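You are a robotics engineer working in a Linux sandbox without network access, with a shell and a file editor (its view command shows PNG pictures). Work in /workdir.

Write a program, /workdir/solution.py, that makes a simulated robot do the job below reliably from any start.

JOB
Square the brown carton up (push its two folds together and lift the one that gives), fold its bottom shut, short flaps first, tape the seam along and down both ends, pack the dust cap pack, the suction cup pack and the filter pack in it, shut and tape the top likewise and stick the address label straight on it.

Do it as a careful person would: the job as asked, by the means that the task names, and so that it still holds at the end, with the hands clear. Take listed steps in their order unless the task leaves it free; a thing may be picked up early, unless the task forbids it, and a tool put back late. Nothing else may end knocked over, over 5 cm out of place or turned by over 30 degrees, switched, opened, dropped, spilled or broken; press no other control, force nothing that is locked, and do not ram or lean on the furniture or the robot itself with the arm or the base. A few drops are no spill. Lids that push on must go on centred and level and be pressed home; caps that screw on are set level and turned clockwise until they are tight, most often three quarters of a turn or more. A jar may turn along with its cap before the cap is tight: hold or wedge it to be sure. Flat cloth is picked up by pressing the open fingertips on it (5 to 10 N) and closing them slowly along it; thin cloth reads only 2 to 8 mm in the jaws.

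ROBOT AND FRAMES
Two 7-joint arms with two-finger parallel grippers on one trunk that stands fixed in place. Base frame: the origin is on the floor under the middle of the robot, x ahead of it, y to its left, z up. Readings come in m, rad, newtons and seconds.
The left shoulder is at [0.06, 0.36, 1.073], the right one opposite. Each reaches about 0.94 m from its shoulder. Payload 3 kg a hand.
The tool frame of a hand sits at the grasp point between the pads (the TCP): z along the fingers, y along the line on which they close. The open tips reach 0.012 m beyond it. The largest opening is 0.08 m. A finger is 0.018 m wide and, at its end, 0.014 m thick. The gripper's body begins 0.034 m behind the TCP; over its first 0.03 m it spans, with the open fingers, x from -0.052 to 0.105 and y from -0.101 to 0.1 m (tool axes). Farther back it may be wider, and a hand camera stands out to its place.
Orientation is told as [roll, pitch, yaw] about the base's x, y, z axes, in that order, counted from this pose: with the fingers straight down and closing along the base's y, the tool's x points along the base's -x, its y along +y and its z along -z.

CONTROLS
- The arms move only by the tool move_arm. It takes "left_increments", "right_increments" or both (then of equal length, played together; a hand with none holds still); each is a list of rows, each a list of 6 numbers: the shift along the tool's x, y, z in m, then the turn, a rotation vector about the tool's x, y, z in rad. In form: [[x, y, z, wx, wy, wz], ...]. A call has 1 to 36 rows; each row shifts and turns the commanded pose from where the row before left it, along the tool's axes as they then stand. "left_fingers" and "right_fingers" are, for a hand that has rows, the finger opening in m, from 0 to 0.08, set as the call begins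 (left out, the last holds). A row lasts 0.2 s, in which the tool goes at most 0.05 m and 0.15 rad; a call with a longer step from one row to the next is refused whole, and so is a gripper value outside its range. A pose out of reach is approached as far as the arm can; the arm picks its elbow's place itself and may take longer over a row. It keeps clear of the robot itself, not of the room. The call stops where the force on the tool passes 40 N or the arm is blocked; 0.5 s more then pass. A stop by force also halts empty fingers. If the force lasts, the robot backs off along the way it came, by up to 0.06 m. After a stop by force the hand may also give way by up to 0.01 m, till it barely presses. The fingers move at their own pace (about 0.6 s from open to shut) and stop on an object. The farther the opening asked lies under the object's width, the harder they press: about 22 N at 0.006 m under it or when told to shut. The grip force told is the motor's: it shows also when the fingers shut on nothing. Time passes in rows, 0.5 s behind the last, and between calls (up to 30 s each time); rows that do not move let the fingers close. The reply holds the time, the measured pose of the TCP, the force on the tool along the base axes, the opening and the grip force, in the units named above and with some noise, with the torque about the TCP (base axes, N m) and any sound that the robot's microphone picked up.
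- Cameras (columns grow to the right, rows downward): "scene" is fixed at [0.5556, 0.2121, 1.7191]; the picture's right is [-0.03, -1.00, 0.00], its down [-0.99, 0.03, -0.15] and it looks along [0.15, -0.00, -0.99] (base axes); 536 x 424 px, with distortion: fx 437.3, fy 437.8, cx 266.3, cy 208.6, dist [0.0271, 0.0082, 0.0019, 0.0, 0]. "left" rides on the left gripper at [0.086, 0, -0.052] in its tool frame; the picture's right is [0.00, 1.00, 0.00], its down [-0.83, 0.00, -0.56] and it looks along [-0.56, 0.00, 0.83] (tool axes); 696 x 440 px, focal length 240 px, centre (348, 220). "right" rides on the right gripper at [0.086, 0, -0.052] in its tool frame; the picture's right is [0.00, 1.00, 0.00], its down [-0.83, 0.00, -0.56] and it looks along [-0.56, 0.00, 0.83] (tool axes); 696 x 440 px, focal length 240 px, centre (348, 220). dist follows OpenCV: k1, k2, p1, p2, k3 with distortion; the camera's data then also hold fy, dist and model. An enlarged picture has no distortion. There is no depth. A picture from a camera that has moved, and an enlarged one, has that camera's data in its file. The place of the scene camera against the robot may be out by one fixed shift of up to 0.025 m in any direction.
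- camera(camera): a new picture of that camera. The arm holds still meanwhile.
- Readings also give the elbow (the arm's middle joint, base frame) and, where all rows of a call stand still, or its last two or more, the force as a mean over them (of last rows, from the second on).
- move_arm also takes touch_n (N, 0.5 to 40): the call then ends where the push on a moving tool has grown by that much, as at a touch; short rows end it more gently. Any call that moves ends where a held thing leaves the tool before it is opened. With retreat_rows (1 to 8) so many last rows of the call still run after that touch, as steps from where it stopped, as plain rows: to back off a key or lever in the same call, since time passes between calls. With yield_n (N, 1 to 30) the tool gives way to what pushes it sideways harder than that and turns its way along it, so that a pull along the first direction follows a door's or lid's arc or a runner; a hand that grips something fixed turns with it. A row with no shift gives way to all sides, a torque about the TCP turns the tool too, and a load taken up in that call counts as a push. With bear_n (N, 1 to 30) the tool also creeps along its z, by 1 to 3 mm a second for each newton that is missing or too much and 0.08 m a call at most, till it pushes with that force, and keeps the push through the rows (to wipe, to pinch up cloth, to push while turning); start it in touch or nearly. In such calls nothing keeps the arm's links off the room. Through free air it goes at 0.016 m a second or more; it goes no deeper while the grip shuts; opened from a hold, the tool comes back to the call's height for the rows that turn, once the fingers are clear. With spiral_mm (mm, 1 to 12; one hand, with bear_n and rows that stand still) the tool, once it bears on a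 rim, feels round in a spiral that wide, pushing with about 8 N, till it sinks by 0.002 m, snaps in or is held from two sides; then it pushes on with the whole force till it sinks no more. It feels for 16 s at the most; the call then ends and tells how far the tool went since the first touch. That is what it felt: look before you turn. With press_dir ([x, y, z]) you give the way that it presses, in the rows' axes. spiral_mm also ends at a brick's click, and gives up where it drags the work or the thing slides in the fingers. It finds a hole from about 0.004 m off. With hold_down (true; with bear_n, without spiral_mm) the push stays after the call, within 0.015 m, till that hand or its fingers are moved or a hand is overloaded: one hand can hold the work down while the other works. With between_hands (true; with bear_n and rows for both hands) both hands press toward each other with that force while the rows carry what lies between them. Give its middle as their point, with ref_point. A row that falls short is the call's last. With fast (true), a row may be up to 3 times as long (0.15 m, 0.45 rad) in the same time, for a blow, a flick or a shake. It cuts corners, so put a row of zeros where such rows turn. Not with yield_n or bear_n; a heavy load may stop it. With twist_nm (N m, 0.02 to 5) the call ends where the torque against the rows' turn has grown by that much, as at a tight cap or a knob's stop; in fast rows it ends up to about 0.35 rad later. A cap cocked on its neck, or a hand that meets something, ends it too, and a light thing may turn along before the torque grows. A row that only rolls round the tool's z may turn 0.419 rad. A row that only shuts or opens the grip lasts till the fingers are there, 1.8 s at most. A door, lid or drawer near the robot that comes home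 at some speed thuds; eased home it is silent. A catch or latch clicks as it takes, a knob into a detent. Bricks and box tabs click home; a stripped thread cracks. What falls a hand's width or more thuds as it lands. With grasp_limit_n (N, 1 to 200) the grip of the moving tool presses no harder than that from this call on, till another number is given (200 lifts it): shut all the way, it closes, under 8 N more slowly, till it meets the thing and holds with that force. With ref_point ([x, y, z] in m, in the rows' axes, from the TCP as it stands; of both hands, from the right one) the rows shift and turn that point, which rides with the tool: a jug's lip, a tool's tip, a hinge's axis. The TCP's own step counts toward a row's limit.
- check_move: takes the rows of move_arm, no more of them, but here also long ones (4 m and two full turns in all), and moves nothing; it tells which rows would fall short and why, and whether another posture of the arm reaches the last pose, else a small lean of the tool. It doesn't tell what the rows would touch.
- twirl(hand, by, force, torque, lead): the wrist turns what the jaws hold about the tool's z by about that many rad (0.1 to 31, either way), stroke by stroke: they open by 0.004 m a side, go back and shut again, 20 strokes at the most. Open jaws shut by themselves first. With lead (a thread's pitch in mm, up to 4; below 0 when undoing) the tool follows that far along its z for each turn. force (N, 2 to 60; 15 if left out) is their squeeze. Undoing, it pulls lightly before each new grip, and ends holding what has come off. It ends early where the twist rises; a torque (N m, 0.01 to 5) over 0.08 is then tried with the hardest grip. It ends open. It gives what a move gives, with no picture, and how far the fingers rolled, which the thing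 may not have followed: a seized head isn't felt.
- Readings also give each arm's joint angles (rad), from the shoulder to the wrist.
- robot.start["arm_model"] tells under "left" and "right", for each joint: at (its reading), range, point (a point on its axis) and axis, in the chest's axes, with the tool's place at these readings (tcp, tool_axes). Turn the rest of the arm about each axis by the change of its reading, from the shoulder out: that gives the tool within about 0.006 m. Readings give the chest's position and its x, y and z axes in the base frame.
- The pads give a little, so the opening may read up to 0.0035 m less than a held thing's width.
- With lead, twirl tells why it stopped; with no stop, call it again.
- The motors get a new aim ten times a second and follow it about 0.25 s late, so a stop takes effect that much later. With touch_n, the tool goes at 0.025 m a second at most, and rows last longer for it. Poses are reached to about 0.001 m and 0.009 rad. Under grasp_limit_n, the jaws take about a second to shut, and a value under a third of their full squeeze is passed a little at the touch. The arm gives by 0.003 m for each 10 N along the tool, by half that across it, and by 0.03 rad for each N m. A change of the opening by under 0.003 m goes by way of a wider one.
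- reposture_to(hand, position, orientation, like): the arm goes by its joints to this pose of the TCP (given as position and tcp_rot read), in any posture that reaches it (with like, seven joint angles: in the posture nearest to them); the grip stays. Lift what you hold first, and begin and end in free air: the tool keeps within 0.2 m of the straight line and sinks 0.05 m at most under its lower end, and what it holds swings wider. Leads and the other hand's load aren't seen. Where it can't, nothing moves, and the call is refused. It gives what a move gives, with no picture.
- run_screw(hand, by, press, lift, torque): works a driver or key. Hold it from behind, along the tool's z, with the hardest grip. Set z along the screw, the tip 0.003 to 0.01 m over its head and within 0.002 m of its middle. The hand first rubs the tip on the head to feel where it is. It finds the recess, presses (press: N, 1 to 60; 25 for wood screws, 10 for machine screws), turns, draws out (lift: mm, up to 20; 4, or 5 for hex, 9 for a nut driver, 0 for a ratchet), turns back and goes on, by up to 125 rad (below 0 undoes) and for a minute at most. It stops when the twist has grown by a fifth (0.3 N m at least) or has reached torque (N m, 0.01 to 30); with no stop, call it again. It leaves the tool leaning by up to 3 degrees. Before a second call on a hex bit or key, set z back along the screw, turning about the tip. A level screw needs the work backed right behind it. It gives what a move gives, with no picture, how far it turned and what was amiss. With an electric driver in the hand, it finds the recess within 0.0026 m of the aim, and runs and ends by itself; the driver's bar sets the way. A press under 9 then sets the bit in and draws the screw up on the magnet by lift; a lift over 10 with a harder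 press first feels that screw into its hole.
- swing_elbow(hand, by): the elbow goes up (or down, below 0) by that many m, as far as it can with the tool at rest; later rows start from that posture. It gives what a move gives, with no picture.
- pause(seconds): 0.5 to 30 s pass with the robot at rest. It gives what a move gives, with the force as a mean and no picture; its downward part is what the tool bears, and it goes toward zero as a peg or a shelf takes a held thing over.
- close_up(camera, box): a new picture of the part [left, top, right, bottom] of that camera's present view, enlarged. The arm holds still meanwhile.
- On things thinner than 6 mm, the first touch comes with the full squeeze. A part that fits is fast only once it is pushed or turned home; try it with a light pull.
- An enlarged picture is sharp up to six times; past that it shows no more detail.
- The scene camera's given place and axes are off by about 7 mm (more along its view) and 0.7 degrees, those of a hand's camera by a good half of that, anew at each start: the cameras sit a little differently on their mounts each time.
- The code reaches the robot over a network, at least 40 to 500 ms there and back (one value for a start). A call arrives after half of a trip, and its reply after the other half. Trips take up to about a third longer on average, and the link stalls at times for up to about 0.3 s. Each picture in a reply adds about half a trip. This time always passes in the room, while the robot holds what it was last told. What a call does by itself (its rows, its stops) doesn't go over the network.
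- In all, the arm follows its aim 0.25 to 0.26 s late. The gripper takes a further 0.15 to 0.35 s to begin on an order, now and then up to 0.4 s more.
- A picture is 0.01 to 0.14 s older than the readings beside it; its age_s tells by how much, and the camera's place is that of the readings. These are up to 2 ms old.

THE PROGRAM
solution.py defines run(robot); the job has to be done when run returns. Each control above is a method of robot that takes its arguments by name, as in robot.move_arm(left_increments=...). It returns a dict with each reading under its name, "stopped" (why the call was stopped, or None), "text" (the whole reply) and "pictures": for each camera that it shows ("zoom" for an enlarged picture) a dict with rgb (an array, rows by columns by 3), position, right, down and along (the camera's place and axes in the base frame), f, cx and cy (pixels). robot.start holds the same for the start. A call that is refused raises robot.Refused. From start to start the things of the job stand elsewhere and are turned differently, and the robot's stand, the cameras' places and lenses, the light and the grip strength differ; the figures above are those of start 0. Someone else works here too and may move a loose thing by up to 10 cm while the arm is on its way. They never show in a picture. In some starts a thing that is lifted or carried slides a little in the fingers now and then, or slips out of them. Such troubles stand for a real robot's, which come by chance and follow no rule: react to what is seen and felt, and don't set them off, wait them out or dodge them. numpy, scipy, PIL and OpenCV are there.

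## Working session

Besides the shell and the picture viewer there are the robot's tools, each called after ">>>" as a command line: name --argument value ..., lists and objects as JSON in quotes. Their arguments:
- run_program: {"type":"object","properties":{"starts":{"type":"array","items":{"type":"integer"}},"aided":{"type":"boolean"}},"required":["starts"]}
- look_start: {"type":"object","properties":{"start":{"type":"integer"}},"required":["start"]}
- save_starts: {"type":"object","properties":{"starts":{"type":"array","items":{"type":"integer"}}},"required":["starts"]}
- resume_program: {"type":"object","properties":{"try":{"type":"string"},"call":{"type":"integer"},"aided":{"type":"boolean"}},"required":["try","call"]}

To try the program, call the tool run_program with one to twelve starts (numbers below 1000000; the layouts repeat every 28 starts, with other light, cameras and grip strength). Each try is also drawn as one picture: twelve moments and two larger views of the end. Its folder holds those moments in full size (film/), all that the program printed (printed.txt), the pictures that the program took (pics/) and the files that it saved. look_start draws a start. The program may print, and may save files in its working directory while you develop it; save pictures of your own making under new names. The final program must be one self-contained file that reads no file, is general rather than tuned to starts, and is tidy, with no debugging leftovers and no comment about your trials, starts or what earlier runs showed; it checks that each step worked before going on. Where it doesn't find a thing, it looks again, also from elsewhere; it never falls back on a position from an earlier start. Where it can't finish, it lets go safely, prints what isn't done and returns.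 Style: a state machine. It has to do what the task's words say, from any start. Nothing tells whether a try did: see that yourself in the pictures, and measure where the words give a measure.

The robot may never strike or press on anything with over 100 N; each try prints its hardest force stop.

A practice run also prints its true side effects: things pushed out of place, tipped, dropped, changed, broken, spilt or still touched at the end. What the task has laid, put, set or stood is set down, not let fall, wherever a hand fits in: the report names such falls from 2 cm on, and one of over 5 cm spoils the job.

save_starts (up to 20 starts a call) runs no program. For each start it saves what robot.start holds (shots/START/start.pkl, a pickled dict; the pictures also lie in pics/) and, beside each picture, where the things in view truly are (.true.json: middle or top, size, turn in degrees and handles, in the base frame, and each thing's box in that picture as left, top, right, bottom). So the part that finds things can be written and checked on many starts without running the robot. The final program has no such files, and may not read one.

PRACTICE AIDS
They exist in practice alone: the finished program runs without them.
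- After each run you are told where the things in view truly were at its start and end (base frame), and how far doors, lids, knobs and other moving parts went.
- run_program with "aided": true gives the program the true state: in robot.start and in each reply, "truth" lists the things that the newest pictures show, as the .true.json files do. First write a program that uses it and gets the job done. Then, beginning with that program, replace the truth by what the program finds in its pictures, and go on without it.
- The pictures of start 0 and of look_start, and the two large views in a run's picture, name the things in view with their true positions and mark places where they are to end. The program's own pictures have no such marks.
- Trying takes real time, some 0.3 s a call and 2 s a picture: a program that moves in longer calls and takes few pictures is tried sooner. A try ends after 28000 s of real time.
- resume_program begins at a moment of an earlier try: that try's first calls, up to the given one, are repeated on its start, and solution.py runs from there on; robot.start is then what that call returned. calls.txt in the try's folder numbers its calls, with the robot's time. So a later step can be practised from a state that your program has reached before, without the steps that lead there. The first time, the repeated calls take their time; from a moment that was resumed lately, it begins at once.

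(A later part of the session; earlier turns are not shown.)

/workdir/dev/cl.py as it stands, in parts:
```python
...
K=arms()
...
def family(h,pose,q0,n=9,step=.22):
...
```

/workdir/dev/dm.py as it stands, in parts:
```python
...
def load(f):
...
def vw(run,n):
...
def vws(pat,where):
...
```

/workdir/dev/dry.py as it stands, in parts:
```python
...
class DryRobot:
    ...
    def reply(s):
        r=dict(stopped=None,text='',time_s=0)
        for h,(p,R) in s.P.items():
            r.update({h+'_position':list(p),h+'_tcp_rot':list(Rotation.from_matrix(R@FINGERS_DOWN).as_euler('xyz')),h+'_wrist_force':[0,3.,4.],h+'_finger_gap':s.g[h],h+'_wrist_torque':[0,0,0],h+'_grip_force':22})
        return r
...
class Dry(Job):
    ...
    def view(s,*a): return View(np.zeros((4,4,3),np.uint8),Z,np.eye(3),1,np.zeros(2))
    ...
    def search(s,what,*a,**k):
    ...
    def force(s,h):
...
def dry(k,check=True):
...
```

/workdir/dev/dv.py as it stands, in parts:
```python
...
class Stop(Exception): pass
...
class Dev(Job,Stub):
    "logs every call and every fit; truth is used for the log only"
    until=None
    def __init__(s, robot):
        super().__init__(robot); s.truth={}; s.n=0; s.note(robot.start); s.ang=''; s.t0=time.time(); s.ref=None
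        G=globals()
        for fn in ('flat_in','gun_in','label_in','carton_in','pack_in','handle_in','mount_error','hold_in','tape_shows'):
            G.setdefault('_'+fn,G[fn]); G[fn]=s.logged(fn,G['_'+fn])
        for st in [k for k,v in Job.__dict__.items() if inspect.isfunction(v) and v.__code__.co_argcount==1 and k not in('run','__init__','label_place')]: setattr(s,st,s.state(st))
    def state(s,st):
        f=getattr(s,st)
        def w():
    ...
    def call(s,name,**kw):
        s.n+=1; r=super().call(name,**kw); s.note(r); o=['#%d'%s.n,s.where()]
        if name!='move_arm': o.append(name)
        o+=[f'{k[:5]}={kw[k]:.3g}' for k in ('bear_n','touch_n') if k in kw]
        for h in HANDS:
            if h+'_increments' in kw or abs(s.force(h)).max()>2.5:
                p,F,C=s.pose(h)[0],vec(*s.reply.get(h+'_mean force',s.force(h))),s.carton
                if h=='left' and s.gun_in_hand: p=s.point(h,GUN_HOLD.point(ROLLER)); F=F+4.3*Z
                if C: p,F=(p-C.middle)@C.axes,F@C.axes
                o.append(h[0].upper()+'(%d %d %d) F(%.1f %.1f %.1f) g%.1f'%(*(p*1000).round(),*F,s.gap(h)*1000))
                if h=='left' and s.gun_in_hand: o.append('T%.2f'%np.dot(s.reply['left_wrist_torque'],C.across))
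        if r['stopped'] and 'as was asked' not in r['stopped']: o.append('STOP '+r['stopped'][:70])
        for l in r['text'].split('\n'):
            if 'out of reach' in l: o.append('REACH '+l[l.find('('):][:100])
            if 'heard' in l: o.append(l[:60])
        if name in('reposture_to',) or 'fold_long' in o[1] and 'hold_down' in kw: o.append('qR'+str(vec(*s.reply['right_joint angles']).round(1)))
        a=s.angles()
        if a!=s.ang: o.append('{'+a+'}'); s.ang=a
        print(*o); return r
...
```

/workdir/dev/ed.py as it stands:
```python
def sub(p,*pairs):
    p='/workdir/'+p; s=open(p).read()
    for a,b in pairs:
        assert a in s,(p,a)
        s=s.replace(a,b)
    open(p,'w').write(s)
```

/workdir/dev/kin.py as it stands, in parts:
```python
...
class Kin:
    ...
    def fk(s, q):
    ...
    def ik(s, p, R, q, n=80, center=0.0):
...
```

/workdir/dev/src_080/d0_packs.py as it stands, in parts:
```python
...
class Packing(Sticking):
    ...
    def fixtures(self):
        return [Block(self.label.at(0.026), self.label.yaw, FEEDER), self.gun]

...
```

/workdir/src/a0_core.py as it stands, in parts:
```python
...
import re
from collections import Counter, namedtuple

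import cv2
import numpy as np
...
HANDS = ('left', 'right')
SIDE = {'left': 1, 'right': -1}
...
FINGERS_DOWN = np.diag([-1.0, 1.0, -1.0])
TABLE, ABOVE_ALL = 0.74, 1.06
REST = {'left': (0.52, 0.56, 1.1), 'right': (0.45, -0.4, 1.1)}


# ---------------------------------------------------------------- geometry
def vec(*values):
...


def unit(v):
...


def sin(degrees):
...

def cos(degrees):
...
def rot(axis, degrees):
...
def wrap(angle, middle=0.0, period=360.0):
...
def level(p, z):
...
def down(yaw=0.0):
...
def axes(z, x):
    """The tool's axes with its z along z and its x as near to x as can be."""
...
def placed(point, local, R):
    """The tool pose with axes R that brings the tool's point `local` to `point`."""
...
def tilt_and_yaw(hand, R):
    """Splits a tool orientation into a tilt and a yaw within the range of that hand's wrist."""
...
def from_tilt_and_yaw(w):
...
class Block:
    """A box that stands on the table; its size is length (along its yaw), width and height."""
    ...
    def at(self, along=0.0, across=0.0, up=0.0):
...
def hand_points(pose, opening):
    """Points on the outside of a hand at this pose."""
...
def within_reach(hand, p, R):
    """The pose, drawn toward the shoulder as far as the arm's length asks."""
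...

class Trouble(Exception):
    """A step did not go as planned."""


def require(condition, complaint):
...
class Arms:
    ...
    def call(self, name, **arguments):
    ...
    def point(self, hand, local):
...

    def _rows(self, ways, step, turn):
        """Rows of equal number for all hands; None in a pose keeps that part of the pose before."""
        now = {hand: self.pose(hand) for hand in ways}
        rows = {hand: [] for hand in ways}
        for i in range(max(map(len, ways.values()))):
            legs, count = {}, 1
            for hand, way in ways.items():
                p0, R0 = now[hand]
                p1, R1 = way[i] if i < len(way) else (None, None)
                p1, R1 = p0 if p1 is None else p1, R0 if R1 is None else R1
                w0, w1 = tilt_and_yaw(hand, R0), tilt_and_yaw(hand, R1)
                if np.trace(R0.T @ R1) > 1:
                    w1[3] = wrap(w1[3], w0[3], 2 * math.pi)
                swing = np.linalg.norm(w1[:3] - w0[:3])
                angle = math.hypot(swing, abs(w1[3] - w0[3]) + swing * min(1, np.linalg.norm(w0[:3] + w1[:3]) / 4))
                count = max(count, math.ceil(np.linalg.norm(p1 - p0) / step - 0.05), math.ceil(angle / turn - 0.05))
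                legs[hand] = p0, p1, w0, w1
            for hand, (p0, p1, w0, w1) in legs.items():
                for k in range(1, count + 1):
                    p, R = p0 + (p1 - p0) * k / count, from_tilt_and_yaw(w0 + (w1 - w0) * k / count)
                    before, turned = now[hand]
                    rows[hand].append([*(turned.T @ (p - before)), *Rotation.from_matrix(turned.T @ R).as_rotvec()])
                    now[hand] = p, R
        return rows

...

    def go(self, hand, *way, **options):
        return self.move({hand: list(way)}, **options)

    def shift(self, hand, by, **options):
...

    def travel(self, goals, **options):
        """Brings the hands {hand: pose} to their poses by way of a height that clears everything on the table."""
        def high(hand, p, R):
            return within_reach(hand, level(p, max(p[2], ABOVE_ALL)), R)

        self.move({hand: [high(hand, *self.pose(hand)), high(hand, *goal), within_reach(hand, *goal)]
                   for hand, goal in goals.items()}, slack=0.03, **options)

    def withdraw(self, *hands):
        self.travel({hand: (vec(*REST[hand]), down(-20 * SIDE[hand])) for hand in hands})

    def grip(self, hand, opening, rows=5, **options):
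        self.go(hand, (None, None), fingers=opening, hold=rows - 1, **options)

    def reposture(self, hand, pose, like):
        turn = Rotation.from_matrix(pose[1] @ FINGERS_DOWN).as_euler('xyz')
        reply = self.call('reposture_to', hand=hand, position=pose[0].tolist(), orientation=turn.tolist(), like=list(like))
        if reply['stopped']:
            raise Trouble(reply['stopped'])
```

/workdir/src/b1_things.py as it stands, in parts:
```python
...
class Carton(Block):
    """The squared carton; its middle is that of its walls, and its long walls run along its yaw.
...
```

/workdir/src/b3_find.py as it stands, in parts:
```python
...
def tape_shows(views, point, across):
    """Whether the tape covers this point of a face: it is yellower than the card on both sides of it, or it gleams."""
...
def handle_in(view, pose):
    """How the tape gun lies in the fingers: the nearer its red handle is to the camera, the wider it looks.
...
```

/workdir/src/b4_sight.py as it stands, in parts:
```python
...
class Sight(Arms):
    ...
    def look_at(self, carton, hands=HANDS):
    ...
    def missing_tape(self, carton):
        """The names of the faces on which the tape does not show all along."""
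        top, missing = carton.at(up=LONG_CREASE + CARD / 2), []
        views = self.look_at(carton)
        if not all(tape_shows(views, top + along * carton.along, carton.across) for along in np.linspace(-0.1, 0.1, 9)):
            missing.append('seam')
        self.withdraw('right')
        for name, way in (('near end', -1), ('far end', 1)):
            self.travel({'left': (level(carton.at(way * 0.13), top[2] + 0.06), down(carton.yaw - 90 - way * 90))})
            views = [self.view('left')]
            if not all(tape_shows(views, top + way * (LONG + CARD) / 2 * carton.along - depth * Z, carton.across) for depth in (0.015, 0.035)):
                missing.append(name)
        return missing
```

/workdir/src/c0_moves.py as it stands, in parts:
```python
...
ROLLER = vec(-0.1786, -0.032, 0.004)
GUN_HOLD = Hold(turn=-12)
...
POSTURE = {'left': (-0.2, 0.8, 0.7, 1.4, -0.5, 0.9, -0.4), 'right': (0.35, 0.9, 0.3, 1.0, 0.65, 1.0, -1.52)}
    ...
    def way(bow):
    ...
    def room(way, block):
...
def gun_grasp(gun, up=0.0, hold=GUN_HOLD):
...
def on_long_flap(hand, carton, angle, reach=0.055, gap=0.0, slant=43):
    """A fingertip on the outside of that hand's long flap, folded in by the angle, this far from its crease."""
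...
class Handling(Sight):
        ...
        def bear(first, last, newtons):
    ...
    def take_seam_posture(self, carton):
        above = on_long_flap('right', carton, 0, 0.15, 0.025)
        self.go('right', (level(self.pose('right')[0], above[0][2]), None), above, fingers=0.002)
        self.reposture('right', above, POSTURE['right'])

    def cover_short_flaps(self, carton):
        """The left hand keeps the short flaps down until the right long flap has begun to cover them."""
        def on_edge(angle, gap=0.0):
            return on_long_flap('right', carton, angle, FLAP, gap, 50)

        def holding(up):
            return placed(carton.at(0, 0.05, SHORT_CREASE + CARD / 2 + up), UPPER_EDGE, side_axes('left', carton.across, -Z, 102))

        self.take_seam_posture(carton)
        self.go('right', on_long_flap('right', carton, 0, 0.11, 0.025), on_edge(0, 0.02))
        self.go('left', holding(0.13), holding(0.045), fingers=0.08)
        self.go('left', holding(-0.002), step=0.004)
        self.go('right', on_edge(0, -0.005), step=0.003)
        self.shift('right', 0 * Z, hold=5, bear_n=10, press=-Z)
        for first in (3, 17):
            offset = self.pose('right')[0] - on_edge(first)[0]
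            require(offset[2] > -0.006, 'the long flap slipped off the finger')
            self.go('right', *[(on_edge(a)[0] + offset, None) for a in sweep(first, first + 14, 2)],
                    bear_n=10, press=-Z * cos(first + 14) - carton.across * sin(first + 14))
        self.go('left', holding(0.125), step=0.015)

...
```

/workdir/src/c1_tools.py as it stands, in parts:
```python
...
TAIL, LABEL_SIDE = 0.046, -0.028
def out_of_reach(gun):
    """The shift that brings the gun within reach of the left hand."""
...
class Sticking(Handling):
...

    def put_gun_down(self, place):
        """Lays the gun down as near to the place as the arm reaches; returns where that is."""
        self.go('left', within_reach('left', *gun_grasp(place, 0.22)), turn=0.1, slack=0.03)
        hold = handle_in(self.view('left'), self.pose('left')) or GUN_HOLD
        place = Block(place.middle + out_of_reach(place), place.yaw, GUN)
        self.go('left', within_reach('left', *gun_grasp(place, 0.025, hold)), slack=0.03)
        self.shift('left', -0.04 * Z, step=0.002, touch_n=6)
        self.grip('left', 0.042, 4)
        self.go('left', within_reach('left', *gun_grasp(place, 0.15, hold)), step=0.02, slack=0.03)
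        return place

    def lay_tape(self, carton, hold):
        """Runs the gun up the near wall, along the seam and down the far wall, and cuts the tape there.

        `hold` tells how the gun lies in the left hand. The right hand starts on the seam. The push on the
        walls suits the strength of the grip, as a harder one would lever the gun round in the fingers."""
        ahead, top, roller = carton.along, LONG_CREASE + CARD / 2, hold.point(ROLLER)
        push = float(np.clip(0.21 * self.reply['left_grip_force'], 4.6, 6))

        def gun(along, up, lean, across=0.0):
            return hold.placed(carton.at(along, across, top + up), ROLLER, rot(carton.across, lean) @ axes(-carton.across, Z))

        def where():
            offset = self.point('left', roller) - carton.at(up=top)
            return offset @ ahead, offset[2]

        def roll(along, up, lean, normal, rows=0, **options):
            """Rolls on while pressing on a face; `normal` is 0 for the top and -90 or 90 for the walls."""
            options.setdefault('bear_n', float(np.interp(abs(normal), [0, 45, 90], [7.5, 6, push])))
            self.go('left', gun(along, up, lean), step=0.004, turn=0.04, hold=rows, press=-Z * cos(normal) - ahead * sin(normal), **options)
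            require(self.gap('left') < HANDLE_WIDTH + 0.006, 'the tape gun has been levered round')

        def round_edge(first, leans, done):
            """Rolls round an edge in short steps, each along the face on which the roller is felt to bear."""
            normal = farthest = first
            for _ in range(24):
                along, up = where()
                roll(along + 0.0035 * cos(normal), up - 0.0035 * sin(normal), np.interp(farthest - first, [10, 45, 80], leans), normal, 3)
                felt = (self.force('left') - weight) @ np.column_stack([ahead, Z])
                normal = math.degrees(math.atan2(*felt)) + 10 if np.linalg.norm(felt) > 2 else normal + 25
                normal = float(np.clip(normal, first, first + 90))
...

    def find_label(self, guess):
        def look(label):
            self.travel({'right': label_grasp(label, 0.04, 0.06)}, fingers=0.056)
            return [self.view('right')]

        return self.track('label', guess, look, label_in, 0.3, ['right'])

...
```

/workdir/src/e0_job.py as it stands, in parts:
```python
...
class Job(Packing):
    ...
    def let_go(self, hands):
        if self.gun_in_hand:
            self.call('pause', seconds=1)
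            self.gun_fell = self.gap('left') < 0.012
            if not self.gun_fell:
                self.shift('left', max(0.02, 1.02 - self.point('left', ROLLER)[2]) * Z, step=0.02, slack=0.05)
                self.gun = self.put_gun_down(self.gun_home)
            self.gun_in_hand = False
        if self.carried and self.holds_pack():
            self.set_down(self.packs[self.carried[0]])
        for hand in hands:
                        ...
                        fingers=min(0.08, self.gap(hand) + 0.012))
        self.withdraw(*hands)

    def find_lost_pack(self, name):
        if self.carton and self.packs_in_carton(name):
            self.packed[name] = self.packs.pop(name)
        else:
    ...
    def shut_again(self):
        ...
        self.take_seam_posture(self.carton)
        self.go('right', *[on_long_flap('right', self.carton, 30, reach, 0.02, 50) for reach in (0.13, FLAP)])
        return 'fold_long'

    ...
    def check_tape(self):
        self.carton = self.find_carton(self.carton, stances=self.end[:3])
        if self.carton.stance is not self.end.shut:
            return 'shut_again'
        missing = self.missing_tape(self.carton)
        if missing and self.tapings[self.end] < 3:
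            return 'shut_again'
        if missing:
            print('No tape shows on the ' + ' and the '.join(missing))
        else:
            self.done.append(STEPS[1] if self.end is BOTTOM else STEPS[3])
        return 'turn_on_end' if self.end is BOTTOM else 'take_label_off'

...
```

```bash
cd /workdir; p(){ awk -v a=$2 -v b=$3 '{n=substr($1,2)+0} /^#/ && n>=a && n<=b || /^FIT/ && m>=a && m<=b; /^#/{m=n}' runs/083_start$1/log.txt | sed -e 's/{.*}//' | cut -c1-200; }; p 35 46 58;  p 35 76 86; python3 - <<'E'
import sys; sys.path.insert(0,'/workdir/dev')
from dm import *
v=vw('083s35',49); d=v.d
for n,t in d['truth'].items():
    if 'carton' not in n: print(n,np.round(t.get('centre',t.get('top')),3),np.round(t.get('size',0),3),t.get('yaw'))
print(d['poses']); print(d['label'].middle,d['label'].yaw)
E
```

```text
#46 find_flat>track>look camera
FIT #46 flat_in  1 [0.632 0.289] -92.5 [0.32] cpu 0.9 guess [ 0. -0.  0.] err [-1.3  0.4  0.5]
#47 hover>withdraw>travel R(450 -400 1099) F(-0.2 0.2 0.1) g80.0
#48 move_pack>hover>travel L(728 40 914) F(-0.3 -0.3 0.0) g80.2
#49 move_pack>hover>find_pack camera
FIT #49 pack_in dust cap pack 1 [0.728 0.039] 59.8 [0.44 0.42] cpu 0.4 err [ 0.1 -0.4 -0.2]
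#50 improve>move_pack>lift L(727 38 820) F(0.5 -0.5 0.2) g74.9
#51 improve>move_pack>lift touch=8 L(728 38 794) F(0.1 0.4 -1.1) g74.9
#52 recover>let_go L(724 41 838) F(-0.3 -0.1 -0.3) g80.1
#53 let_go>withdraw>travel L(520 561 1101) F(-1.4 -0.3 0.3) g80.1 R(451 -400 1100) F(0.8 -0.4 -0.1) g80.0
#54 search>overview>travel L(599 469 1078) F(0.1 0.5 0.1) g80.1 R(600 30 1080) F(0.7 -0.6 0.6) g80.0
#55 search_pack>search>overview camera
#56 search_pack>search>overview camera
FIT #56 pack_in dust cap pack 2 [0.728 0.039] 60.6 [0.52 0.62] cpu 1.5 err [-0.1  0.3  0.6]
#57 hover>withdraw>travel R(451 -402 1099) F(-0.1 0.5 -0.6) g80.0
#58 move_pack>hover>travel L(727 40 914) F(-0.5 0.4 0.1) g80.1
#76 search_pack>search>overview camera
FIT #76 pack_in dust cap pack 2 [0.729 0.039] 60.9 [0.52 0.62] cpu 1.6 err [0.6 0.2 0.9]
#77 hover>withdraw>travel R(449 -400 1101) F(0.1 0.0 0.5) g80.0
#78 move_pack>hover>travel L(731 41 915) F(-0.6 0.0 -0.6) g80.1
#79 move_pack>hover>find_pack camera
FIT #79 pack_in dust cap pack 1 [0.728 0.039] 60.2 [0.43 0.43] cpu 0.5 err [ 0.2 -0.3  0.2]
#80 improve>move_pack>lift L(729 39 820) F(0.6 0.3 0.0) g75.1
#81 improve>move_pack>lift touch=8 L(728 38 775) F(-0.2 0.4 -0.5) g75.1
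#82 move_pack>lift>grip L(728 38 775) F(0.0 0.1 0.1) g53.6
#83 improve>move_pack>lift L(727 37 845) F(0.3 0.2 -0.2) g53.4
#84 improve>move_pack>set_down L(581 810 794) F(1.6 -0.1 -0.3) g52.5
#85 improve>move_pack>set_down touch=3 L(580 811 780) F(-0.3 -0.1 -0.9) g52.5
#86 move_pack>set_down>grip L(580 811 780) F(0.2 0.2 -0.1) g68.4
dust cap pack [0.728 0.039 0.76 ] [0.085 0.052 0.04 ] 60.0
suction cup pack [ 0.631 -0.127  0.758] [0.08  0.05  0.036] 54.0
filter pack [ 0.778 -0.101  0.756] [0.09  0.048 0.032] 44.0
address label [0.837 0.048 0.815] [0.076 0.114 0.   ] -93.0
red tape gun [0.727 0.607 0.769] [0.307 0.125 0.058] -10.0
label feeder [0.863 0.047 0.777] [0.12  0.118 0.075] -93.0
{'left': (array([0.728, 0.04 , 0.914]), array([[-0.477, -0.864,  0.159],
       [-0.879,  0.47 , -0.083],
       [-0.003, -0.179, -0.984]])), 'right': (array([ 0.45, -0.4 ,  1.1 ]), array([[-0.94 , -0.342, -0.002],
       [-0.342,  0.94 , -0.001],
       [ 0.002,  0.   , -1.   ]]))}
[0.833 0.048 0.777] -2.5289950370788574
```

```bash
cd /workdir; cp -r src dev/src_083; python3 - <<'E'
import re
f='src/a0_core.py'; s=open(f).read()
a=s.index('    def _rows(self, ways'); b=s.index('    def go(self, hand')
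s=s[:a]+'''    def _stages(self, ways):
        """The poses of all hands, stage by stage; None in a pose keeps that part of the pose before."""
        stages = [{hand: self.pose(hand) for hand in ways}]
        for poses in zip_longest(*ways.values(), fillvalue=(None, None)):
            stages.append({hand: [old if new is None else new for old, new in zip(stages[-1][hand], pose)]
                           for hand, pose in zip(ways, poses)})
        return stages[1:]

    def _rows(self, stages, step, turn):
        """Rows of equal number for all hands, and for each row the stage that it leads to."""
        now = {hand: self.pose(hand) for hand in stages[0]}
        rows, leads_to = {hand: [] for hand in now}, []
        for i, stage in enumerate(stages):
            legs, count = {}, 1
            for hand, (p1, R1) in stage.items():
                p0, R0 = now[hand]
                w0, w1 = tilt_and_yaw(hand, R0), tilt_and_yaw(hand, R1)
                if np.trace(R0.T @ R1) > 1:
                    w1[3] = wrap(w1[3], w0[3], 2 * math.pi)
                swing = np.linalg.norm(w1[:3] - w0[:3])
                angle = math.hypot(swing, abs(w1[3] - w0[3]) + swing * min(1, np.linalg.norm(w0[:3] + w1[:3]) / 4))
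                count = max(count, math.ceil(np.linalg.norm(p1 - p0) / step - 0.05), math.ceil(angle / turn - 0.05))
                legs[hand] = p0, p1, w0, w1
            leads_to += [i] * count
            for hand, (p0, p1, w0, w1) in legs.items():
                for k in range(1, count + 1):
                    p, R = p0 + (p1 - p0) * k / count, from_tilt_and_yaw(w0 + (w1 - w0) * k / count)
                    before, turned = now[hand]
                    rows[hand].append([*(turned.T @ (p - before)), *Rotation.from_matrix(turned.T @ R).as_rotvec()])
                    now[hand] = p, R
        return rows, leads_to

    def _play(self, rows, fingers, press, options):
        """Plays the rows until they end or are stopped; returns the index of the row that fell short, if one did."""
        first = next(iter(rows))
        for i in range(0, len(rows[first]), 36):
            arguments = {hand + '_increments': r[i:i + 36] for hand, r in rows.items()}
            if fingers is not None and i == 0:
                arguments.update({hand + '_fingers': fingers[hand] if isinstance(fingers, dict) else fingers for hand in rows})
            if press is not None:
                arguments['press_dir'] = (self.pose(first)[1].T @ unit(press)).tolist()
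            reply = self.call('move_arm', **arguments, **options)
            short = re.search(r'out of reach.*?row (\\d+)', reply['text'])
            if reply['stopped']:
                break
            if short:
                return i + int(short[1]) - 1
        return None

    def off(self, hand, pose):
        """How far the hand is from the pose; a turn counts by the arc of a point 0.15 m from its axis."""
        p, R = self.pose(hand)
        return max(np.linalg.norm(p - pose[0]), 0.15 * Rotation.from_matrix(R.T @ pose[1]).magnitude())

    def move(self, ways, fingers=None, step=0.04, turn=0.13, hold=0, press=None, slack=0.006, **options):
        """Plays the ways {hand: [pose, ...]} together; tells whether a touch ended them.

        `press` is the direction of bear_n in the base frame; `slack` is how far short of a pose the arm may stay."""
        stages = self._stages(ways)
        for _ in range(4):
            rows, leads_to = self._rows(stages, step, turn)
            short = self._play({hand: np.array(r + [[0.0] * 6] * hold).tolist() for hand, r in rows.items()}, fingers, press, options)
            stopped = self.reply['stopped']
            require(not stopped or 'touch_n' in options and 'as was asked' in stopped, stopped)
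            if short is None:
                return bool(stopped)
            stages = stages[leads_to[min(short, len(leads_to) - 1)]:]
            while all(self.off(hand, pose) < slack for hand, pose in stages[0].items()):
                if len(stages) == 1:
                    return False
                stages = stages[1:]
        raise OutOfReach('a pose was out of reach')

'''+s[b:]
a=s.index('    def travel(self'); b=s.index('    def grip(self')
s=s[:a]+'''    def travel(self, goals, **options):
        """Brings the hands {hand: pose} to their poses by way of a height that clears everything on the table.

        Arms that cannot get there from their posture are first set at ease."""
        def ways():
            return {hand: [high(hand, *self.pose(hand)), high(hand, *goal), within_reach(hand, *goal)] for hand, goal in goals.items()}

        try:
            self.move(ways(), slack=0.03, **options)
        except OutOfReach:
            for hand in goals:
                self.ease(hand)
            self.move(ways(), slack=0.03, **options)

    def ease(self, hand):
        """Takes the hand up and to its place of rest by the joints, which ends with all of them far from their limits."""
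        self.go(hand, high(hand, *self.pose(hand)), slack=1)
        self.reposture(hand, at_rest(hand), AT_EASE[hand])

    def withdraw(self, *hands):
        self.travel({hand: at_rest(hand) for hand in hands})

'''+s[b:]
s=s.replace('''class Trouble(Exception):
    """A step did not go as planned."""
''','''def high(hand, p, R):
    return within_reach(hand, level(p, max(p[2], ABOVE_ALL)), R)


def at_rest(hand):
    return vec(*REST[hand]), down(-20 * SIDE[hand])


class Trouble(Exception):
    """A step did not go as planned."""


class OutOfReach(Trouble):
    """An arm could not follow its way."""
''')
s=s.replace("from collections import Counter, namedtuple\n","from collections import Counter, namedtuple\nfrom itertools import zip_longest\n")
s=s.replace("'right': (0.45, -0.4, 1.1)}\n","'right': (0.45, -0.4, 1.1)}\nAT_EASE = {'left': (0.2, -0.2, 0.2, 2.2, 0.0, 1.1, 0.0), 'right': (0.0, -0.4, 0.0, 2.5, 0.0, 1.0, -0.4)}\n")
open(f,'w').write(s)
E
cd /tmp; cat > /tmp/p1.py <<'E'
import sys; sys.path.insert(0,'/workdir/dev')
from cl import *
for h in HANDS:
    pose=at_rest(h); print(h,'rest')
    q,e=K[h].ik(*pose,AT_EASE[h]); print(q.round(2),e,K[h].fk(q)[2][3].round(2))
    for q in family(h,pose,q,3,.5): print('  ',q.round(2),K[h].fk(q)[2][3].round(2))
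E
python3 /tmp/p1.py
```

```text
left rest
[-0.09 -0.17 -0.3   2.17 -0.05  1.13 -0.72] 0.00013671854708255987 [0.08 0.39 1.4 ]
   [ 0.88 -0.45 -1.16  2.16 -0.44  1.21 -0.42] [0.05 0.49 1.37]
   [ 0.61 -0.28 -0.95  2.17 -0.25  1.15 -0.57] [0.06 0.44 1.39]
   [ 0.26 -0.2  -0.64  2.17 -0.13  1.13 -0.66] [0.08 0.41 1.4 ]
   [-0.09 -0.17 -0.3   2.17 -0.05  1.13 -0.72] [0.08 0.39 1.4 ]
   [-0.45 -0.16  0.04  2.17  0.01  1.12 -0.76] [0.09 0.37 1.4 ]
   [-0.81 -0.17  0.38  2.17  0.07  1.13 -0.81] [0.1  0.35 1.4 ]
   [-1.16 -0.21  0.71  2.17  0.15  1.13 -0.88] [0.11 0.33 1.4 ]
right rest
[-0.05 -0.5  -0.05  2.5  -0.03  1.15 -0.43] 2.434589548331142e-05 [-0.02 -0.36  1.39]
   [ 0.9  -0.78 -0.83  2.46 -0.57  1.32  0.04] [-0.01 -0.54  1.34]
   [ 0.61 -0.63 -0.62  2.48 -0.37  1.21 -0.13] [-0.02 -0.47  1.37]
   [ 0.29 -0.54 -0.35  2.49 -0.19  1.16 -0.29] [-0.02 -0.41  1.38]
   [-0.05 -0.5  -0.05  2.5  -0.03  1.15 -0.43] [-0.02 -0.36  1.39]
   [-0.38 -0.52  0.25  2.49  0.14  1.16 -0.57] [-0.01 -0.31  1.39]
   [-0.71 -0.59  0.53  2.49  0.31  1.19 -0.72] [-0.   -0.25  1.38]
   [-1.01 -0.72  0.77  2.47  0.5   1.28 -0.89] [ 0.02 -0.19  1.35]
```

```bash
cd /workdir; python3 - <<'E'
import sys; sys.path.insert(0,'dev')
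from ed import sub
sub('src/a0_core.py',
("AT_EASE = {'left': (0.2, -0.2, 0.2, 2.2, 0.0, 1.1, 0.0), 'right': (0.0, -0.4, 0.0, 2.5, 0.0, 1.0, -0.4)}",
 "AT_EASE = {'left': (-0.4, -0.16, 0.0, 2.17, 0.0, 1.12, -0.76), 'right': (-0.1, -0.5, 0.0, 2.5, 0.0, 1.15, -0.45)}"),
('''    def reposture(self, hand, pose, like):
        turn = Rotation.from_matrix(pose[1] @ FINGERS_DOWN).as_euler('xyz')
        reply = self.call('reposture_to', hand=hand, position=pose[0].tolist(), orientation=turn.tolist(), like=list(like))
        if reply['stopped']:
            raise Trouble(reply['stopped'])''',
'''    def reposture(self, hand, pose, like):
        """Goes to the pose by the joints, in the posture nearest to `like`; stays if there is no such way."""
        turn = Rotation.from_matrix(pose[1] @ FINGERS_DOWN).as_euler('xyz')
        try:
            reply = self.call('reposture_to', hand=hand, position=pose[0].tolist(), orientation=turn.tolist(), like=list(like))
        except Trouble:
            return
        require(not reply['stopped'], reply['stopped'])'''))
sub('src/c0_moves.py',
('''        above = on_long_flap('right', carton, 0, 0.15, 0.025)
        self.go('right', (level(self.pose('right')[0], above[0][2]), None), above, fingers=0.002)
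''','''        """Brings the right hand above its long flap, in the posture that leaves the left arm room."""
        above = within_reach('right', *on_long_flap('right', carton, 0, 0.15, 0.025))
        rising = within_reach('right', level(self.pose('right')[0], above[0][2]), self.pose('right')[1])
        self.move({'left': [(carton.at(0.03, 0.2, 0.19), None)], 'right': [(None, None), rising, above]},
                  fingers={'left': 0.08, 'right': 0.002}, slack=0.03)
'''),
("self.go('right', on_long_flap('right', carton, 0, 0.11, 0.025), on_edge(0, 0.02))","self.go('right', within_reach('right', *on_long_flap('right', carton, 0, 0.11, 0.025)), on_edge(0, 0.02))"))
s=open('src/c1_tools.py').read()
a=s.index('    def put_gun_down'); b=s.index('    def find_label')
s=s[:a]+'''    def put_gun_down(self, place):
        """Lays the gun down as near to the place as the arm reaches; returns where that is."""
        self.go('left', within_reach('left', *gun_grasp(place, 0.22)), turn=0.1, slack=0.03)
        hold = handle_in(self.view('left'), self.pose('left')) or GUN_HOLD
        place = Block(place.middle + out_of_reach(place), place.yaw, GUN)
        self.go('left', within_reach('left', *gun_grasp(place, 0.025, hold)), slack=0.015)
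        self.shift('left', -0.04 * Z, step=0.002, touch_n=6)
        self.grip('left', 0.042, 4)
        self.go('left', within_reach('left', *gun_grasp(place, 0.15, hold)), step=0.02, slack=0.03)
        return place

    def lay_tape(self, carton, hold):
        """Runs the gun up the near wall, along the seam and down the far wall, and cuts the tape there.

        `hold` tells how the gun lies in the left hand. The right hand starts on the seam. The push and the
        gun's lean are kept such that the gun is levered as little as can be in the fingers."""
        ahead, top, roller = carton.along, LONG_CREASE + CARD / 2, hold.point(ROLLER)
        on_walls = np.clip(0.21 * self.reply['left_grip_force'], 4.8, 6)

        def gun(along, up, lean, across=0.0):
            return hold.placed(carton.at(along, across, top + up), ROLLER, rot(carton.across, lean) @ axes(-carton.across, Z))

        def where():
            offset = self.point('left', roller) - carton.at(up=top)
            return offset @ ahead, offset[2]

        def roll(along, up, lean, normal, rows=0, most=7.5, **options):
            """Rolls on while pressing on a face; `normal` is 0 for the top and -90 or 90 for the walls."""
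            toward = -Z * cos(normal) - ahead * sin(normal)
            push = min(most, np.interp(normal, [-90, -45, 0, 45, 90], [on_walls, 6, 7.5, 5.5, on_walls - 0.8]))
            if np.linalg.norm(self.force('left')) < 2:  # A wrist that feels next to nothing counts the push from here on.
                push = max(1, push + (self.force('left') - weight) @ toward)
            self.go('left', gun(along, up, lean), step=0.004, turn=0.04, hold=rows, press=toward, bear_n=float(push), slack=0.05, **options)

        def round_edge(first, leans, done):
            """Rolls round an edge in short steps, each along the face on which the roller is felt to bear."""
            normal, farthest, lean = first, first, leans[0]
            for _ in range(24):
                (along, up), lag = where(), np.interp(farthest - first, [15, 45, 80], leans) - lean
                stride, lean = 0.0035 * (lag < 14), lean + min(lag, 14)
                roll(along + stride * cos(normal), up - stride * sin(normal), lean, normal, 3)
                felt = (self.force('left') - weight) @ np.column_stack([ahead, Z])
                normal = math.degrees(math.atan2(*felt)) + 10 if np.linalg.norm(felt) > 2 else normal + 25
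                normal = float(np.clip(normal, first, first + 90))
                farthest = max(farthest, normal)
                if normal > first + 80 and done(*where()):
                    return

        def move_right_hand_aside():
            self.shift('right', 0.025 * Z, step=0.005)
            self.shift('right', -0.065 * carton.across, step=0.02)
            self.shift('right', -0.021 * Z, step=0.004)
            self.shift('right', 0 * Z, hold=8, bear_n=14, press=-Z, hold_down=True)

        def cut():
            self.heard = ''
            for lean in (62, 48, 42, 37, 32, 27):
                roll(where()[0], -TAIL, lean, 90, 3, most=4)
                if 'snap' in self.heard:
                    return

        def leave():
            along, up = where()
            along += np.sign(along) * 0.025
            self.go('left', (self.point('left', 0 * Z) + np.sign(along) * 0.025 * ahead, None), step=0.005, slack=0.05)
            self.go('left', gun(along, 0.06, np.clip(200 * along, -25, 30)), gun(0.05, 0.08, 0, 0.22), step=0.025, slack=0.03)

        self.go('left', gun(0, 0.05, -10, 0.18), gun(-0.15, 0.04, -25), gun(-0.145, -TAIL, -42), turn=0.1, hold=5)
        weight = self.force('left')
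        try:
            self.go('left', gun(-0.13, -TAIL, -42), step=0.003)
            roll(-0.128, -TAIL, -42, -90, 14)
            near = where()[0]
            require(abs(near + 0.126) < 0.02, 'the roller does not meet the near wall')
            roll(near, -0.005, -42, -90)
            round_edge(-90, (-42, -35, -10), lambda along, up: along > near + 0.018)
            roll(max(near + 0.03, where()[0]), where()[1], -8, 0, 4, hold_down=True)
            move_right_hand_aside()
            for along, lean in ((-0.03, 8), (0.04, 22), (0.075, 38), (near + 0.228, 50)):
                roll(along, where()[1], lean, 0)
            round_edge(0, (50, 76, 76), lambda along, up: up < -0.008)
            roll(where()[0], -TAIL, 76, 90)
            cut()
        finally:
            leave()
        self.shift('right', 0.02 * Z, step=0.005)
        self.shift('right', 0.12 * Z - 0.1 * carton.across - 0.1 * X)

'''+s[b:]
open('src/c1_tools.py','w').write(s)
sub('src/d0_packs.py',("return [Block(self.label.at(0.026), self.label.yaw, FEEDER), self.gun]","return [self.label, Block(self.label.at(0.026), self.label.yaw, FEEDER), self.gun]"))
sub('src/b4_sight.py',
('''        """The names of the faces on which the tape does not show all along."""
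        top, missing = carton.at(up=LONG_CREASE + CARD / 2), []
        views = self.look_at(carton)
        if not all(tape_shows(views, top + along * carton.along, carton.across) for along in np.linspace(-0.1, 0.1, 9)):
            missing.append('seam')
''','''        """The name of a face on which the tape does not show all along, if there is one."""
        top = carton.at(up=LONG_CREASE + CARD / 2)
        views = self.look_at(carton)
        if not all(tape_shows(views, top + along * carton.along, carton.across) for along in np.linspace(-0.1, 0.1, 9)):
            return 'seam'
'''),
('''                missing.append(name)
        return missing''','''                return name
        return None'''))
sub('src/e0_job.py',
('''        if self.carton.stance is not self.end.shut:
            return 'shut_again'
        missing = self.missing_tape(self.carton)
        if missing and self.tapings[self.end] < 3:
            return 'shut_again'
        if missing:
            print('No tape shows on the ' + ' and the '.join(missing))
        else:
''','''        missing = self.missing_tape(self.carton)
        if missing and self.tapings[self.end] < 3:
            return 'shut_again'
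        self.carton = Carton(self.carton.middle, self.carton.yaw, self.end.shut)
        if missing:
            print(f'No tape shows on the {missing}')
        else:
'''),
('''        self.withdraw(*hands)

    def find_lost''','''        self.withdraw(*hands)
        for hand in hands:
            self.ease(hand)

    def find_lost'''),
("        self.go('right', *[on_long_flap('right', self.carton, 30, reach, 0.02, 50) for reach in (0.13, FLAP)])",
 "        self.go('right', *[within_reach('right', *on_long_flap('right', self.carton, 30, reach, 0.02, 50)) for reach in (0.13, FLAP)])"))
E
cat > /tmp/q7.py <<'E'
import sys; sys.path.insert(0,'/workdir/dev')
from dry import *
from cl import *
for k in map(int,sys.argv[1:]):
    r,j=dry(k)
    q=np.array(POSTURE['left']); rows=[];prev=None
    for tag,h,p,R,g in r.log:
        if h!='left' or tag not in('fetch_gun','tape','return_gun'): continue
        if tag=='fetch_gun' and p[2]<.8 and prev!='low': q=np.array(POSTURE['left'])
        q,e=K['left'].ik(p,R,q,n=30); rows.append((tag,e,*q,hand_points((p,R),g)[:,2].min()-TABLE))
    for tag in('fetch_gun','tape','return_gun'):
        A=np.array([x[1:] for x in rows if x[0]==tag]); print(tag,A.min(0).round(2),A.max(0).round(2))
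E
cd /tmp; python3 /tmp/q7.py 0 5
```

```text
0; calls; 396
{'square_carton': (np.float64(0.023), 71), 'fold_short': (np.float64(0.014), 106), 'fold_long': (np.float64(0.005), 112), 'make_room': (np.float64(0.005), 220), 'stick_label': (np.float64(0.022), 378)}
fetch_gun [ 0.   -2.86 -1.7   0.06  0.91 -0.92  0.32 -2.07  0.02] [ 0.06 -0.35  1.21  2.17  2.79  1.7   1.89  0.57  0.33]
tape [ 0.   -0.94 -0.6   0.25  1.33  1.67  0.96 -0.93  0.02] [ 0.   -0.23  1.11  1.05  2.97  2.67  1.82  2.01  0.35]
return_gun [ 0.   -1.   -0.22  0.19  0.9  -0.38  0.72 -0.57  0.  ] [ 0.   -0.51  1.23  0.45  2.55  1.73  1.75  0.77  0.36]
5; calls; 410; fold_short/l reach -0.002; square_carton/r clear 0.011; turn_upright/r clear 0.011; make_room/r clear 0.012
{'square_carton': (np.float64(0.023), 74), 'fold_short': (np.float64(0.014), 109), 'fold_long': (np.float64(0.005), 115), 'make_room': (np.float64(0.006), 223), 'stick_label': (np.float64(0.022), 392)}
fetch_gun [ 0.   -1.57 -0.33  0.06  0.9  -0.92  0.3  -1.1   0.02] [ 0.   -0.34  1.21  1.68  2.73  1.81  1.77  0.56  0.33]
tape [ 0.   -1.36 -0.38  0.39  1.02  1.57  0.75 -0.9   0.02] [ 0.   -0.26  1.27  1.04  2.79  2.63  1.76  2.08  0.35]
return_gun [ 0.   -1.5  -0.23  0.21  0.88 -0.63  0.73 -0.55  0.  ] [ 0.   -0.52  1.28  1.04  2.46  1.89  1.73  0.78  0.36]
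```

```bash
cat > /tmp/q7.py <<'E'
import sys; sys.path.insert(0,'/workdir/dev')
from dry import *
from cl import *
for k in map(int,sys.argv[1:]):
    r,j=dry(k,False); C=j.carton
    q=np.array(POSTURE['left']); last=-99; lastq=None;prev=None
    for tag,h,p,R,g in r.log:
        if h!='left' or tag not in('fetch_gun','tape','return_gun'): continue
        if tag=='fetch_gun' and p[2]<.8 and prev!='low': q=np.array(POSTURE['left'])
        q,e=K['left'].ik(p,R,q,n=30)
        if tag=='tape':
            Rg=R@GUN_HOLD.turn; lean=math.degrees(math.atan2(Rg[:,0]@C.along,Rg[2,0])); o=(p+R@GUN_HOLD.point(ROLLER)-C.middle)@C.axes
            if lastq is None or abs(q-lastq).max()>.25 or (lean>75.9 and last<75.9): print((o*1000).round(),round(lean),q.round(2),round(e,4),K['left'].fk(q)[2][3].round(2)); lastq=q
            if lean>75.9 and o[2]<0.058 and o[2]>0.04 and last<=75.9: print('   family',*[x.round(2) for x in family('left',(p,R),q,3,.4)],sep='\n      ')
            last=lean
E
cd /tmp; python3 /tmp/q7.py 5 | cut -c1-140
```

```text
5; calls; 410
{'square_carton': (np.float64(0.023), 74), 'fold_short': (np.float64(0.014), 109), 'fold_long': (np.float64(0.005), 115), 'make_room': (np.f
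[ -0. 215. 178.] -10 [-0.74 -0.3   0.39  2.71  1.89  1.71  0.55] 0.0 [0.07 0.32 1.4 ]
[-42. 129. 170.] -14 [-0.58 -0.34  0.55  2.76  2.16  1.58  0.42] 0.0 [0.05 0.3  1.39]
[-107.   52.  165.] -21 [-0.41 -0.38  0.74  2.78  2.45  1.44  0.25] 0.0 [0.03 0.28 1.39]
[-148.    0.  145.] -28 [-0.37 -0.25  0.92  2.73  2.62  1.36 -0.05] 0.0 [0.05 0.29 1.39]
[-146.    1.  111.] -35 [-0.44 -0.04  0.99  2.73  2.56  1.39 -0.36] 0.0 [0.12 0.31 1.39]
[-145.   -0.   77.] -42 [-0.44  0.24  0.95  2.69  2.46  1.37 -0.71] 0.0 [0.2  0.35 1.37]
[-128.    0.  123.] -41 [-0.47 -0.02  1.    2.71  2.52  1.38 -0.47] 0.0 [0.13 0.32 1.39]
[-122.    0.  130.] -32 [-0.48 -0.11  0.97  2.7   2.53  1.38 -0.2 ] 0.0 [0.1  0.3  1.39]
[-119.   -0.  132.] -21 [-0.48 -0.14  0.92  2.66  2.51  1.37  0.06] 0.0 [0.09 0.3  1.39]
[-96.   0. 132.] -7 [-0.53 -0.07  0.86  2.56  2.43  1.33  0.31] 0.0 [0.12 0.32 1.39]
[-37.   0. 132.] 6 [-0.6   0.15  0.78  2.34  2.27  1.23  0.57] 0.0 [0.18 0.37 1.38]
[ 23.   0. 131.] 19 [-0.6   0.36  0.72  2.09  2.12  1.12  0.82] 0.0 [0.23 0.41 1.35]
[ 58.   0. 131.] 31 [-0.57  0.53  0.67  1.87  2.02  1.03  1.08] 0.0 [0.27 0.43 1.31]
[ 84.   0. 132.] 43 [-0.53  0.67  0.63  1.68  1.93  0.96  1.34] 0.0 [0.3  0.44 1.28]
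[118.   0. 129.] 52 [-0.47  0.82  0.57  1.45  1.83  0.91  1.6 ] 0.0 [0.33 0.45 1.24]
[119.   0. 128.] 65 [-0.43  0.92  0.54  1.32  1.77  0.87  1.86] 0.0 [0.35 0.44 1.21]
[125.   0. 123.] 76 [-0.49  1.09  0.7   1.19  1.57  0.75  2.08] 0.0016 [0.36 0.46 1.16]
[124.   0.  77.] 66 [-0.51  1.1   0.71  1.25  1.61  0.8   1.82] 0.0 [0.36 0.47 1.16]
[124.   0.  77.] 54 [-0.57  1.02  0.76  1.38  1.66  0.82  1.57] 0.0 [0.34 0.47 1.19]
[125.   0.  77.] 41 [-0.63  0.94  0.81  1.51  1.71  0.85  1.29] 0.0 [0.33 0.48 1.21]
[125.   0.  77.] 28 [-0.69  0.86  0.85  1.64  1.75  0.9   1.03] 0.0 [0.31 0.49 1.24]
[150.   0. 183.] 30 [-0.67  0.75  0.86  1.53  1.7   0.84  1.29] 0.0 [0.3  0.47 1.27]
[124.  56. 184.] 23 [-0.89  0.56  0.94  1.82  1.78  0.97  1.11] 0.0 [0.24 0.48 1.32]
[ 91. 130. 189.] 13 [-1.17  0.25  1.02  2.15  1.86  1.25  0.95] 0.0 [0.17 0.44 1.37]
[ 67. 184. 197.] 5 [-1.34 -0.06  1.02  2.36  1.93  1.56  0.88] 0.0 [0.13 0.37 1.39]
[ -0. 215. 105.] -10 [-0.79 -0.08  0.44  2.7   1.83  1.7   0.33] 0.0 [0.12 0.37 1.39]
[-42. 129.  97.] -14 [-0.64 -0.09  0.59  2.74  2.09  1.59  0.18] 0.0 [0.12 0.35 1.39]
[-107.   52.   92.] -21 [-0.47 -0.08  0.77  2.76  2.38  1.49 -0.03] 0.0 [0.12 0.32 1.39]
[-148.    0.   72.] -28 [-0.37  0.12  0.87  2.69  2.5   1.4  -0.36] 0.0 [0.17 0.33 1.38]
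[-146.    1.   38.] -35 [-0.33  0.35  0.8   2.66  2.41  1.4  -0.66] 0.0 [0.23 0.36 1.35]
[-120.    0.   57.] -28 [-0.4   0.23  0.81  2.64  2.4   1.39 -0.39] 0.0 [0.2  0.35 1.37]
[-117.    0.   58.] -17 [-0.45  0.19  0.82  2.61  2.4   1.38 -0.13] 0.0 [0.19 0.36 1.37]
[-86.   0.  58.] -5 [-0.5   0.24  0.77  2.5   2.32  1.33  0.12] 0.0 [0.2  0.37 1.37]
[-39.   0.  59.] 6 [-0.54  0.35  0.71  2.33  2.22  1.26  0.38] 0.0 [0.23 0.4  1.35]
[11.  0. 58.] 16 [-0.54  0.48  0.66  2.13  2.12  1.18  0.63] 0.0 [0.26 0.42 1.32]
[51.  0. 58.] 27 [-0.53  0.62  0.61  1.92  2.03  1.11  0.89] 0.0 [0.29 0.44 1.29]
[75.  0. 59.] 38 [-0.5   0.73  0.58  1.74  1.97  1.04  1.14] 0.0 [0.31 0.45 1.26]
[97.  0. 59.] 49 [-0.46  0.86  0.54  1.55  1.9   0.99  1.39] 0.0 [0.33 0.45 1.23]
[120.   0.  55.] 59 [-0.4   1.    0.49  1.33  1.82  0.95  1.66] 0.0001 [0.36 0.44 1.18]
[120.   0.  55.] 72 [-0.36  1.1   0.46  1.19  1.77  0.91  1.93] 0.0001 [0.37 0.44 1.15]
[125.   0.  50.] 76 [-0.34  1.16  0.44  1.11  1.75  0.9   2.03] 0.0 [0.37 0.43 1.13]
   family
      [-0.14  1.11  0.09  1.12  2.01  1.05  2.08]
      [-0.18  1.12  0.17  1.12  1.95  1.02  2.06]
      [-0.34  1.16  0.44  1.11  1.75  0.9   2.03]
      [-0.47  1.24  0.7   1.11  1.52  0.78  2.03]
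      [-0.58  1.35  0.94  1.12  1.28  0.66  2.05]
      [-0.62  1.42  1.07  1.12  1.13  0.59  2.08]
[124.   0.   4.] 66 [-0.36  1.17  0.46  1.17  1.78  0.95  1.78] 0.0 [0.37 0.44 1.13]
[124.   0.   4.] 54 [-0.4   1.07  0.49  1.32  1.82  0.99  1.52] 0.0 [0.36 0.45 1.16]
[125.   0.   4.] 42 [-0.44  0.98  0.51  1.46  1.85  1.03  1.27] 0.0 [0.35 0.45 1.19]
[125.   0.   4.] 30 [-0.47  0.89  0.54  1.6   1.88  1.08  1.01] 0.0 [0.34 0.45 1.22]
[133.  38. 110.] 25 [-0.57  0.62  0.57  1.75  1.89  1.1   1.08] 0.0 [0.29 0.45 1.29]
[108.  93. 113.] 18 [-0.69  0.44  0.58  2.01  1.9   1.25  0.92] 0.0 [0.24 0.45 1.33]
[ 75. 166. 121.] 8 [-0.82  0.19  0.56  2.3   1.88  1.46  0.74] 0.0 [0.18 0.43 1.37]
```

```bash
cd /workdir; python3 - <<'E'
import sys; sys.path.insert(0,'dev')
from ed import sub
sub('src/a0_core.py',
('''    def _stages(self''','''    def roll_left(self, hand):
        """By how many degrees the last joint can still turn upward."""
        return math.degrees(self.robot.start['arm_model'][hand]['range'][-1][1] - self.reply[hand + '_joint angles'][-1])

    def _stages(self'''))
sub('src/c1_tools.py',
('''            """Rolls round an edge in short steps, each along the face on which the roller is felt to bear."""
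''','''            """Rolls round an edge in short steps, each along the face on which the roller is felt to bear; returns the last lean."""
'''),
('''                stride, lean = 0.0035 * (lag < 14), lean + min(lag, 14)
''','''                lag = min(lag, 0.8 * self.roll_left('left') - 3)
                stride, lean = 0.0035 * (lag < 14), lean + min(lag, 14)
'''),
('''                if normal > first + 80 and done(*where()):
                    return
''','''                if normal > first + 80 and done(*where()):
                    break
            return lean
'''),
('''            round_edge(0, (50, 76, 76), lambda along, up: up < -0.008)
            roll(where()[0], -TAIL, 76, 90)
''','''            lean = round_edge(0, (50, 76, 76), lambda along, up: up < -0.008)
            roll(where()[0], -TAIL, lean, 90)
'''),
("bear_n=float(push), slack=0.05, **options)","bear_n=float(push), slack=0.015, **options)"))
sub('dev/dry.py',("h+'_grip_force':22})","h+'_grip_force':22,h+'_joint angles':[0]*7})"),("r=dict(stopped=None,text='',time_s=0)","r=dict(stopped=None,text='',time_s=0,arm_model={h:dict(range=[[-3,2.077]]) for h in HANDS})"))
sub('dev/dv.py',("""        if name in('reposture_to',) or 'fold_long' in o[1] and 'hold_down' in kw: o.append('qR'+str(vec(*s.reply['right_joint angles']).round(1)))
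""","""        q=[(h[0],*np.round(s.reply[h+'_joint angles'],2).tolist(),round(s.reply[h+'_elbow'][2],2)) for h in HANDS]
        with open('joints.txt','a') as f: print('#%d'%s.n,o[1],*q[0],*q[1],file=f)
"""))
E
python3 -c "
import pickle; st=pickle.load(open('/workdir/shots/0/start.pkl','rb')); print(st.keys()); print(st['arm_model']['left']['range'])"
cd /tmp; time (seq 0 27 | xargs -P 8 -n 1 python3 /workdir/dev/dry.py | grep -v "^{" | sort -n); nproc
```

```text
dict_keys(['stopped', 'text', 'time_s', 'left_position', 'left_tcp_rot', 'left_wrist_force', 'left_wrist_torque', 'left_finger_gap', 'left_grip_force', 'left_joint angles', 'left_elbow', 'right_position', 'right_tcp_rot', 'right_wrist_force', 'right_wrist_torque', 'right_finger_gap', 'right_grip_force', 'right_joint angles', 'right_elbow', 'chest position', 'chest axes', 'pictures', 'arm_model'])
[[-2.86234, 2.86234], [-1.72788, 1.72788], [-2.86234, 2.86234], [0.10472, 3.03687], [-2.86234, 2.86234], [-0.57596, 3.12414], [-3.64774, 2.07694]]
0; calls; 396
drag clear -0.003
drag clear -0.007
drag clear 0.004
1; calls; 389
2; calls; 376; square_carton/r clear 0.012
3; calls; 399; square_carton/r clear 0.013
4; calls; 390
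5; calls; 410; fold_short/l reach -0.002; square_carton/r clear 0.011; turn_upright/r clear 0.011; make_room/r clear 0.012
6; calls; 408; square_carton/r clear 0.013
7; calls; 398
8; calls; 425; fold_short/l reach -0.002; take_label_off/r reach -0.000; square_carton/r clear 0.013
9; calls; 400; square_carton/r clear 0.011; turn_upright/r clear 0.011; make_room/r clear 0.012
10; calls; 390
11; calls; 390
12; calls; 400
13; calls; 373
14; calls; 390
15; calls; 399; square_carton/r clear 0.013
16; calls; 390
17; calls; 400; square_carton/r clear 0.011; turn_upright/r clear 0.011; make_room/r clear 0.012
18; calls; 415; square_carton/r clear 0.011; turn_upright/r clear 0.011; make_room/r clear 0.012
19; calls; 396
20; calls; 373
21; calls; 400; square_carton/r clear 0.011; turn_upright/r clear 0.011; make_room/r clear 0.012
22; calls; 402; square_carton/r clear 0.011; turn_upright/r clear 0.011; make_room/r clear 0.012
23; calls; 409; square_carton/r clear 0.011; turn_upright/r clear 0.011; make_room/r clear 0.012
24; calls; 398
25; calls; 396
26; calls; 402; square_carton/r clear 0.011; turn_upright/r clear 0.011; make_room/r clear 0.012
27; calls; 400; square_carton/r clear 0.011; turn_upright/r clear 0.011; make_room/r clear 0.012
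2
real	5m40.603s
user	10m55.295s
sys	0m8.185s
```

```bash
cd /workdir; cat > /tmp/ts.py <<'E'
import sys; sys.path.insert(0,'/workdir/dev')
from dm import *
for s in (5,8,29,30,32,37):
    V=vws('083_start%d'%s,'look_at')
    L=open('runs/083_start%d/log.txt'%s).read()
    ns=[int(x) for x in re.findall(r'== #(\d+) shut_again',L)][:2]
    for n in ns:
        vs=[v for v in V if n<int(v.name.split('/')[1])<=n+3]
        C=vs[0].d['carton']; top=C.at(up=LONG_CREASE+CARD/2)
        print(s,n,len(vs),''.join('.#'[bool(tape_shows(vs,top+a*C.along,C.across))] for a in np.linspace(-.1,.1,9)))
E
python3 /tmp/ts.py
```

```text
5 225 2 #########
5 233 2 #########
8 222 2 #########
8 295 2 #########
29 189 2 #########
29 263 2 #########
30 238 2 #########
30 320 2 #########
32 180 2 #########
32 253 2 #########
37 201 2 #########
37 276 2 #########
```

```bash
cd /workdir; python3 - <<'E'
import sys; sys.path.insert(0,'dev')
from ed import sub
sub('dev/dv.py',("        s.n+=1; r=super()","        if s.n>s.cap: raise Stop()\n        s.n+=1; r=super()"),("    until=None\n","    until=None; cap=620\n"))
E
cat solution.py; cd /tmp; python3 /workdir/dev/dry.py 13 | head -1
```

```text
import sys; sys.path.insert(0,'/workdir/dev')
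from dv import *
def run(robot): Dev(robot).play()
13; calls; 373
```

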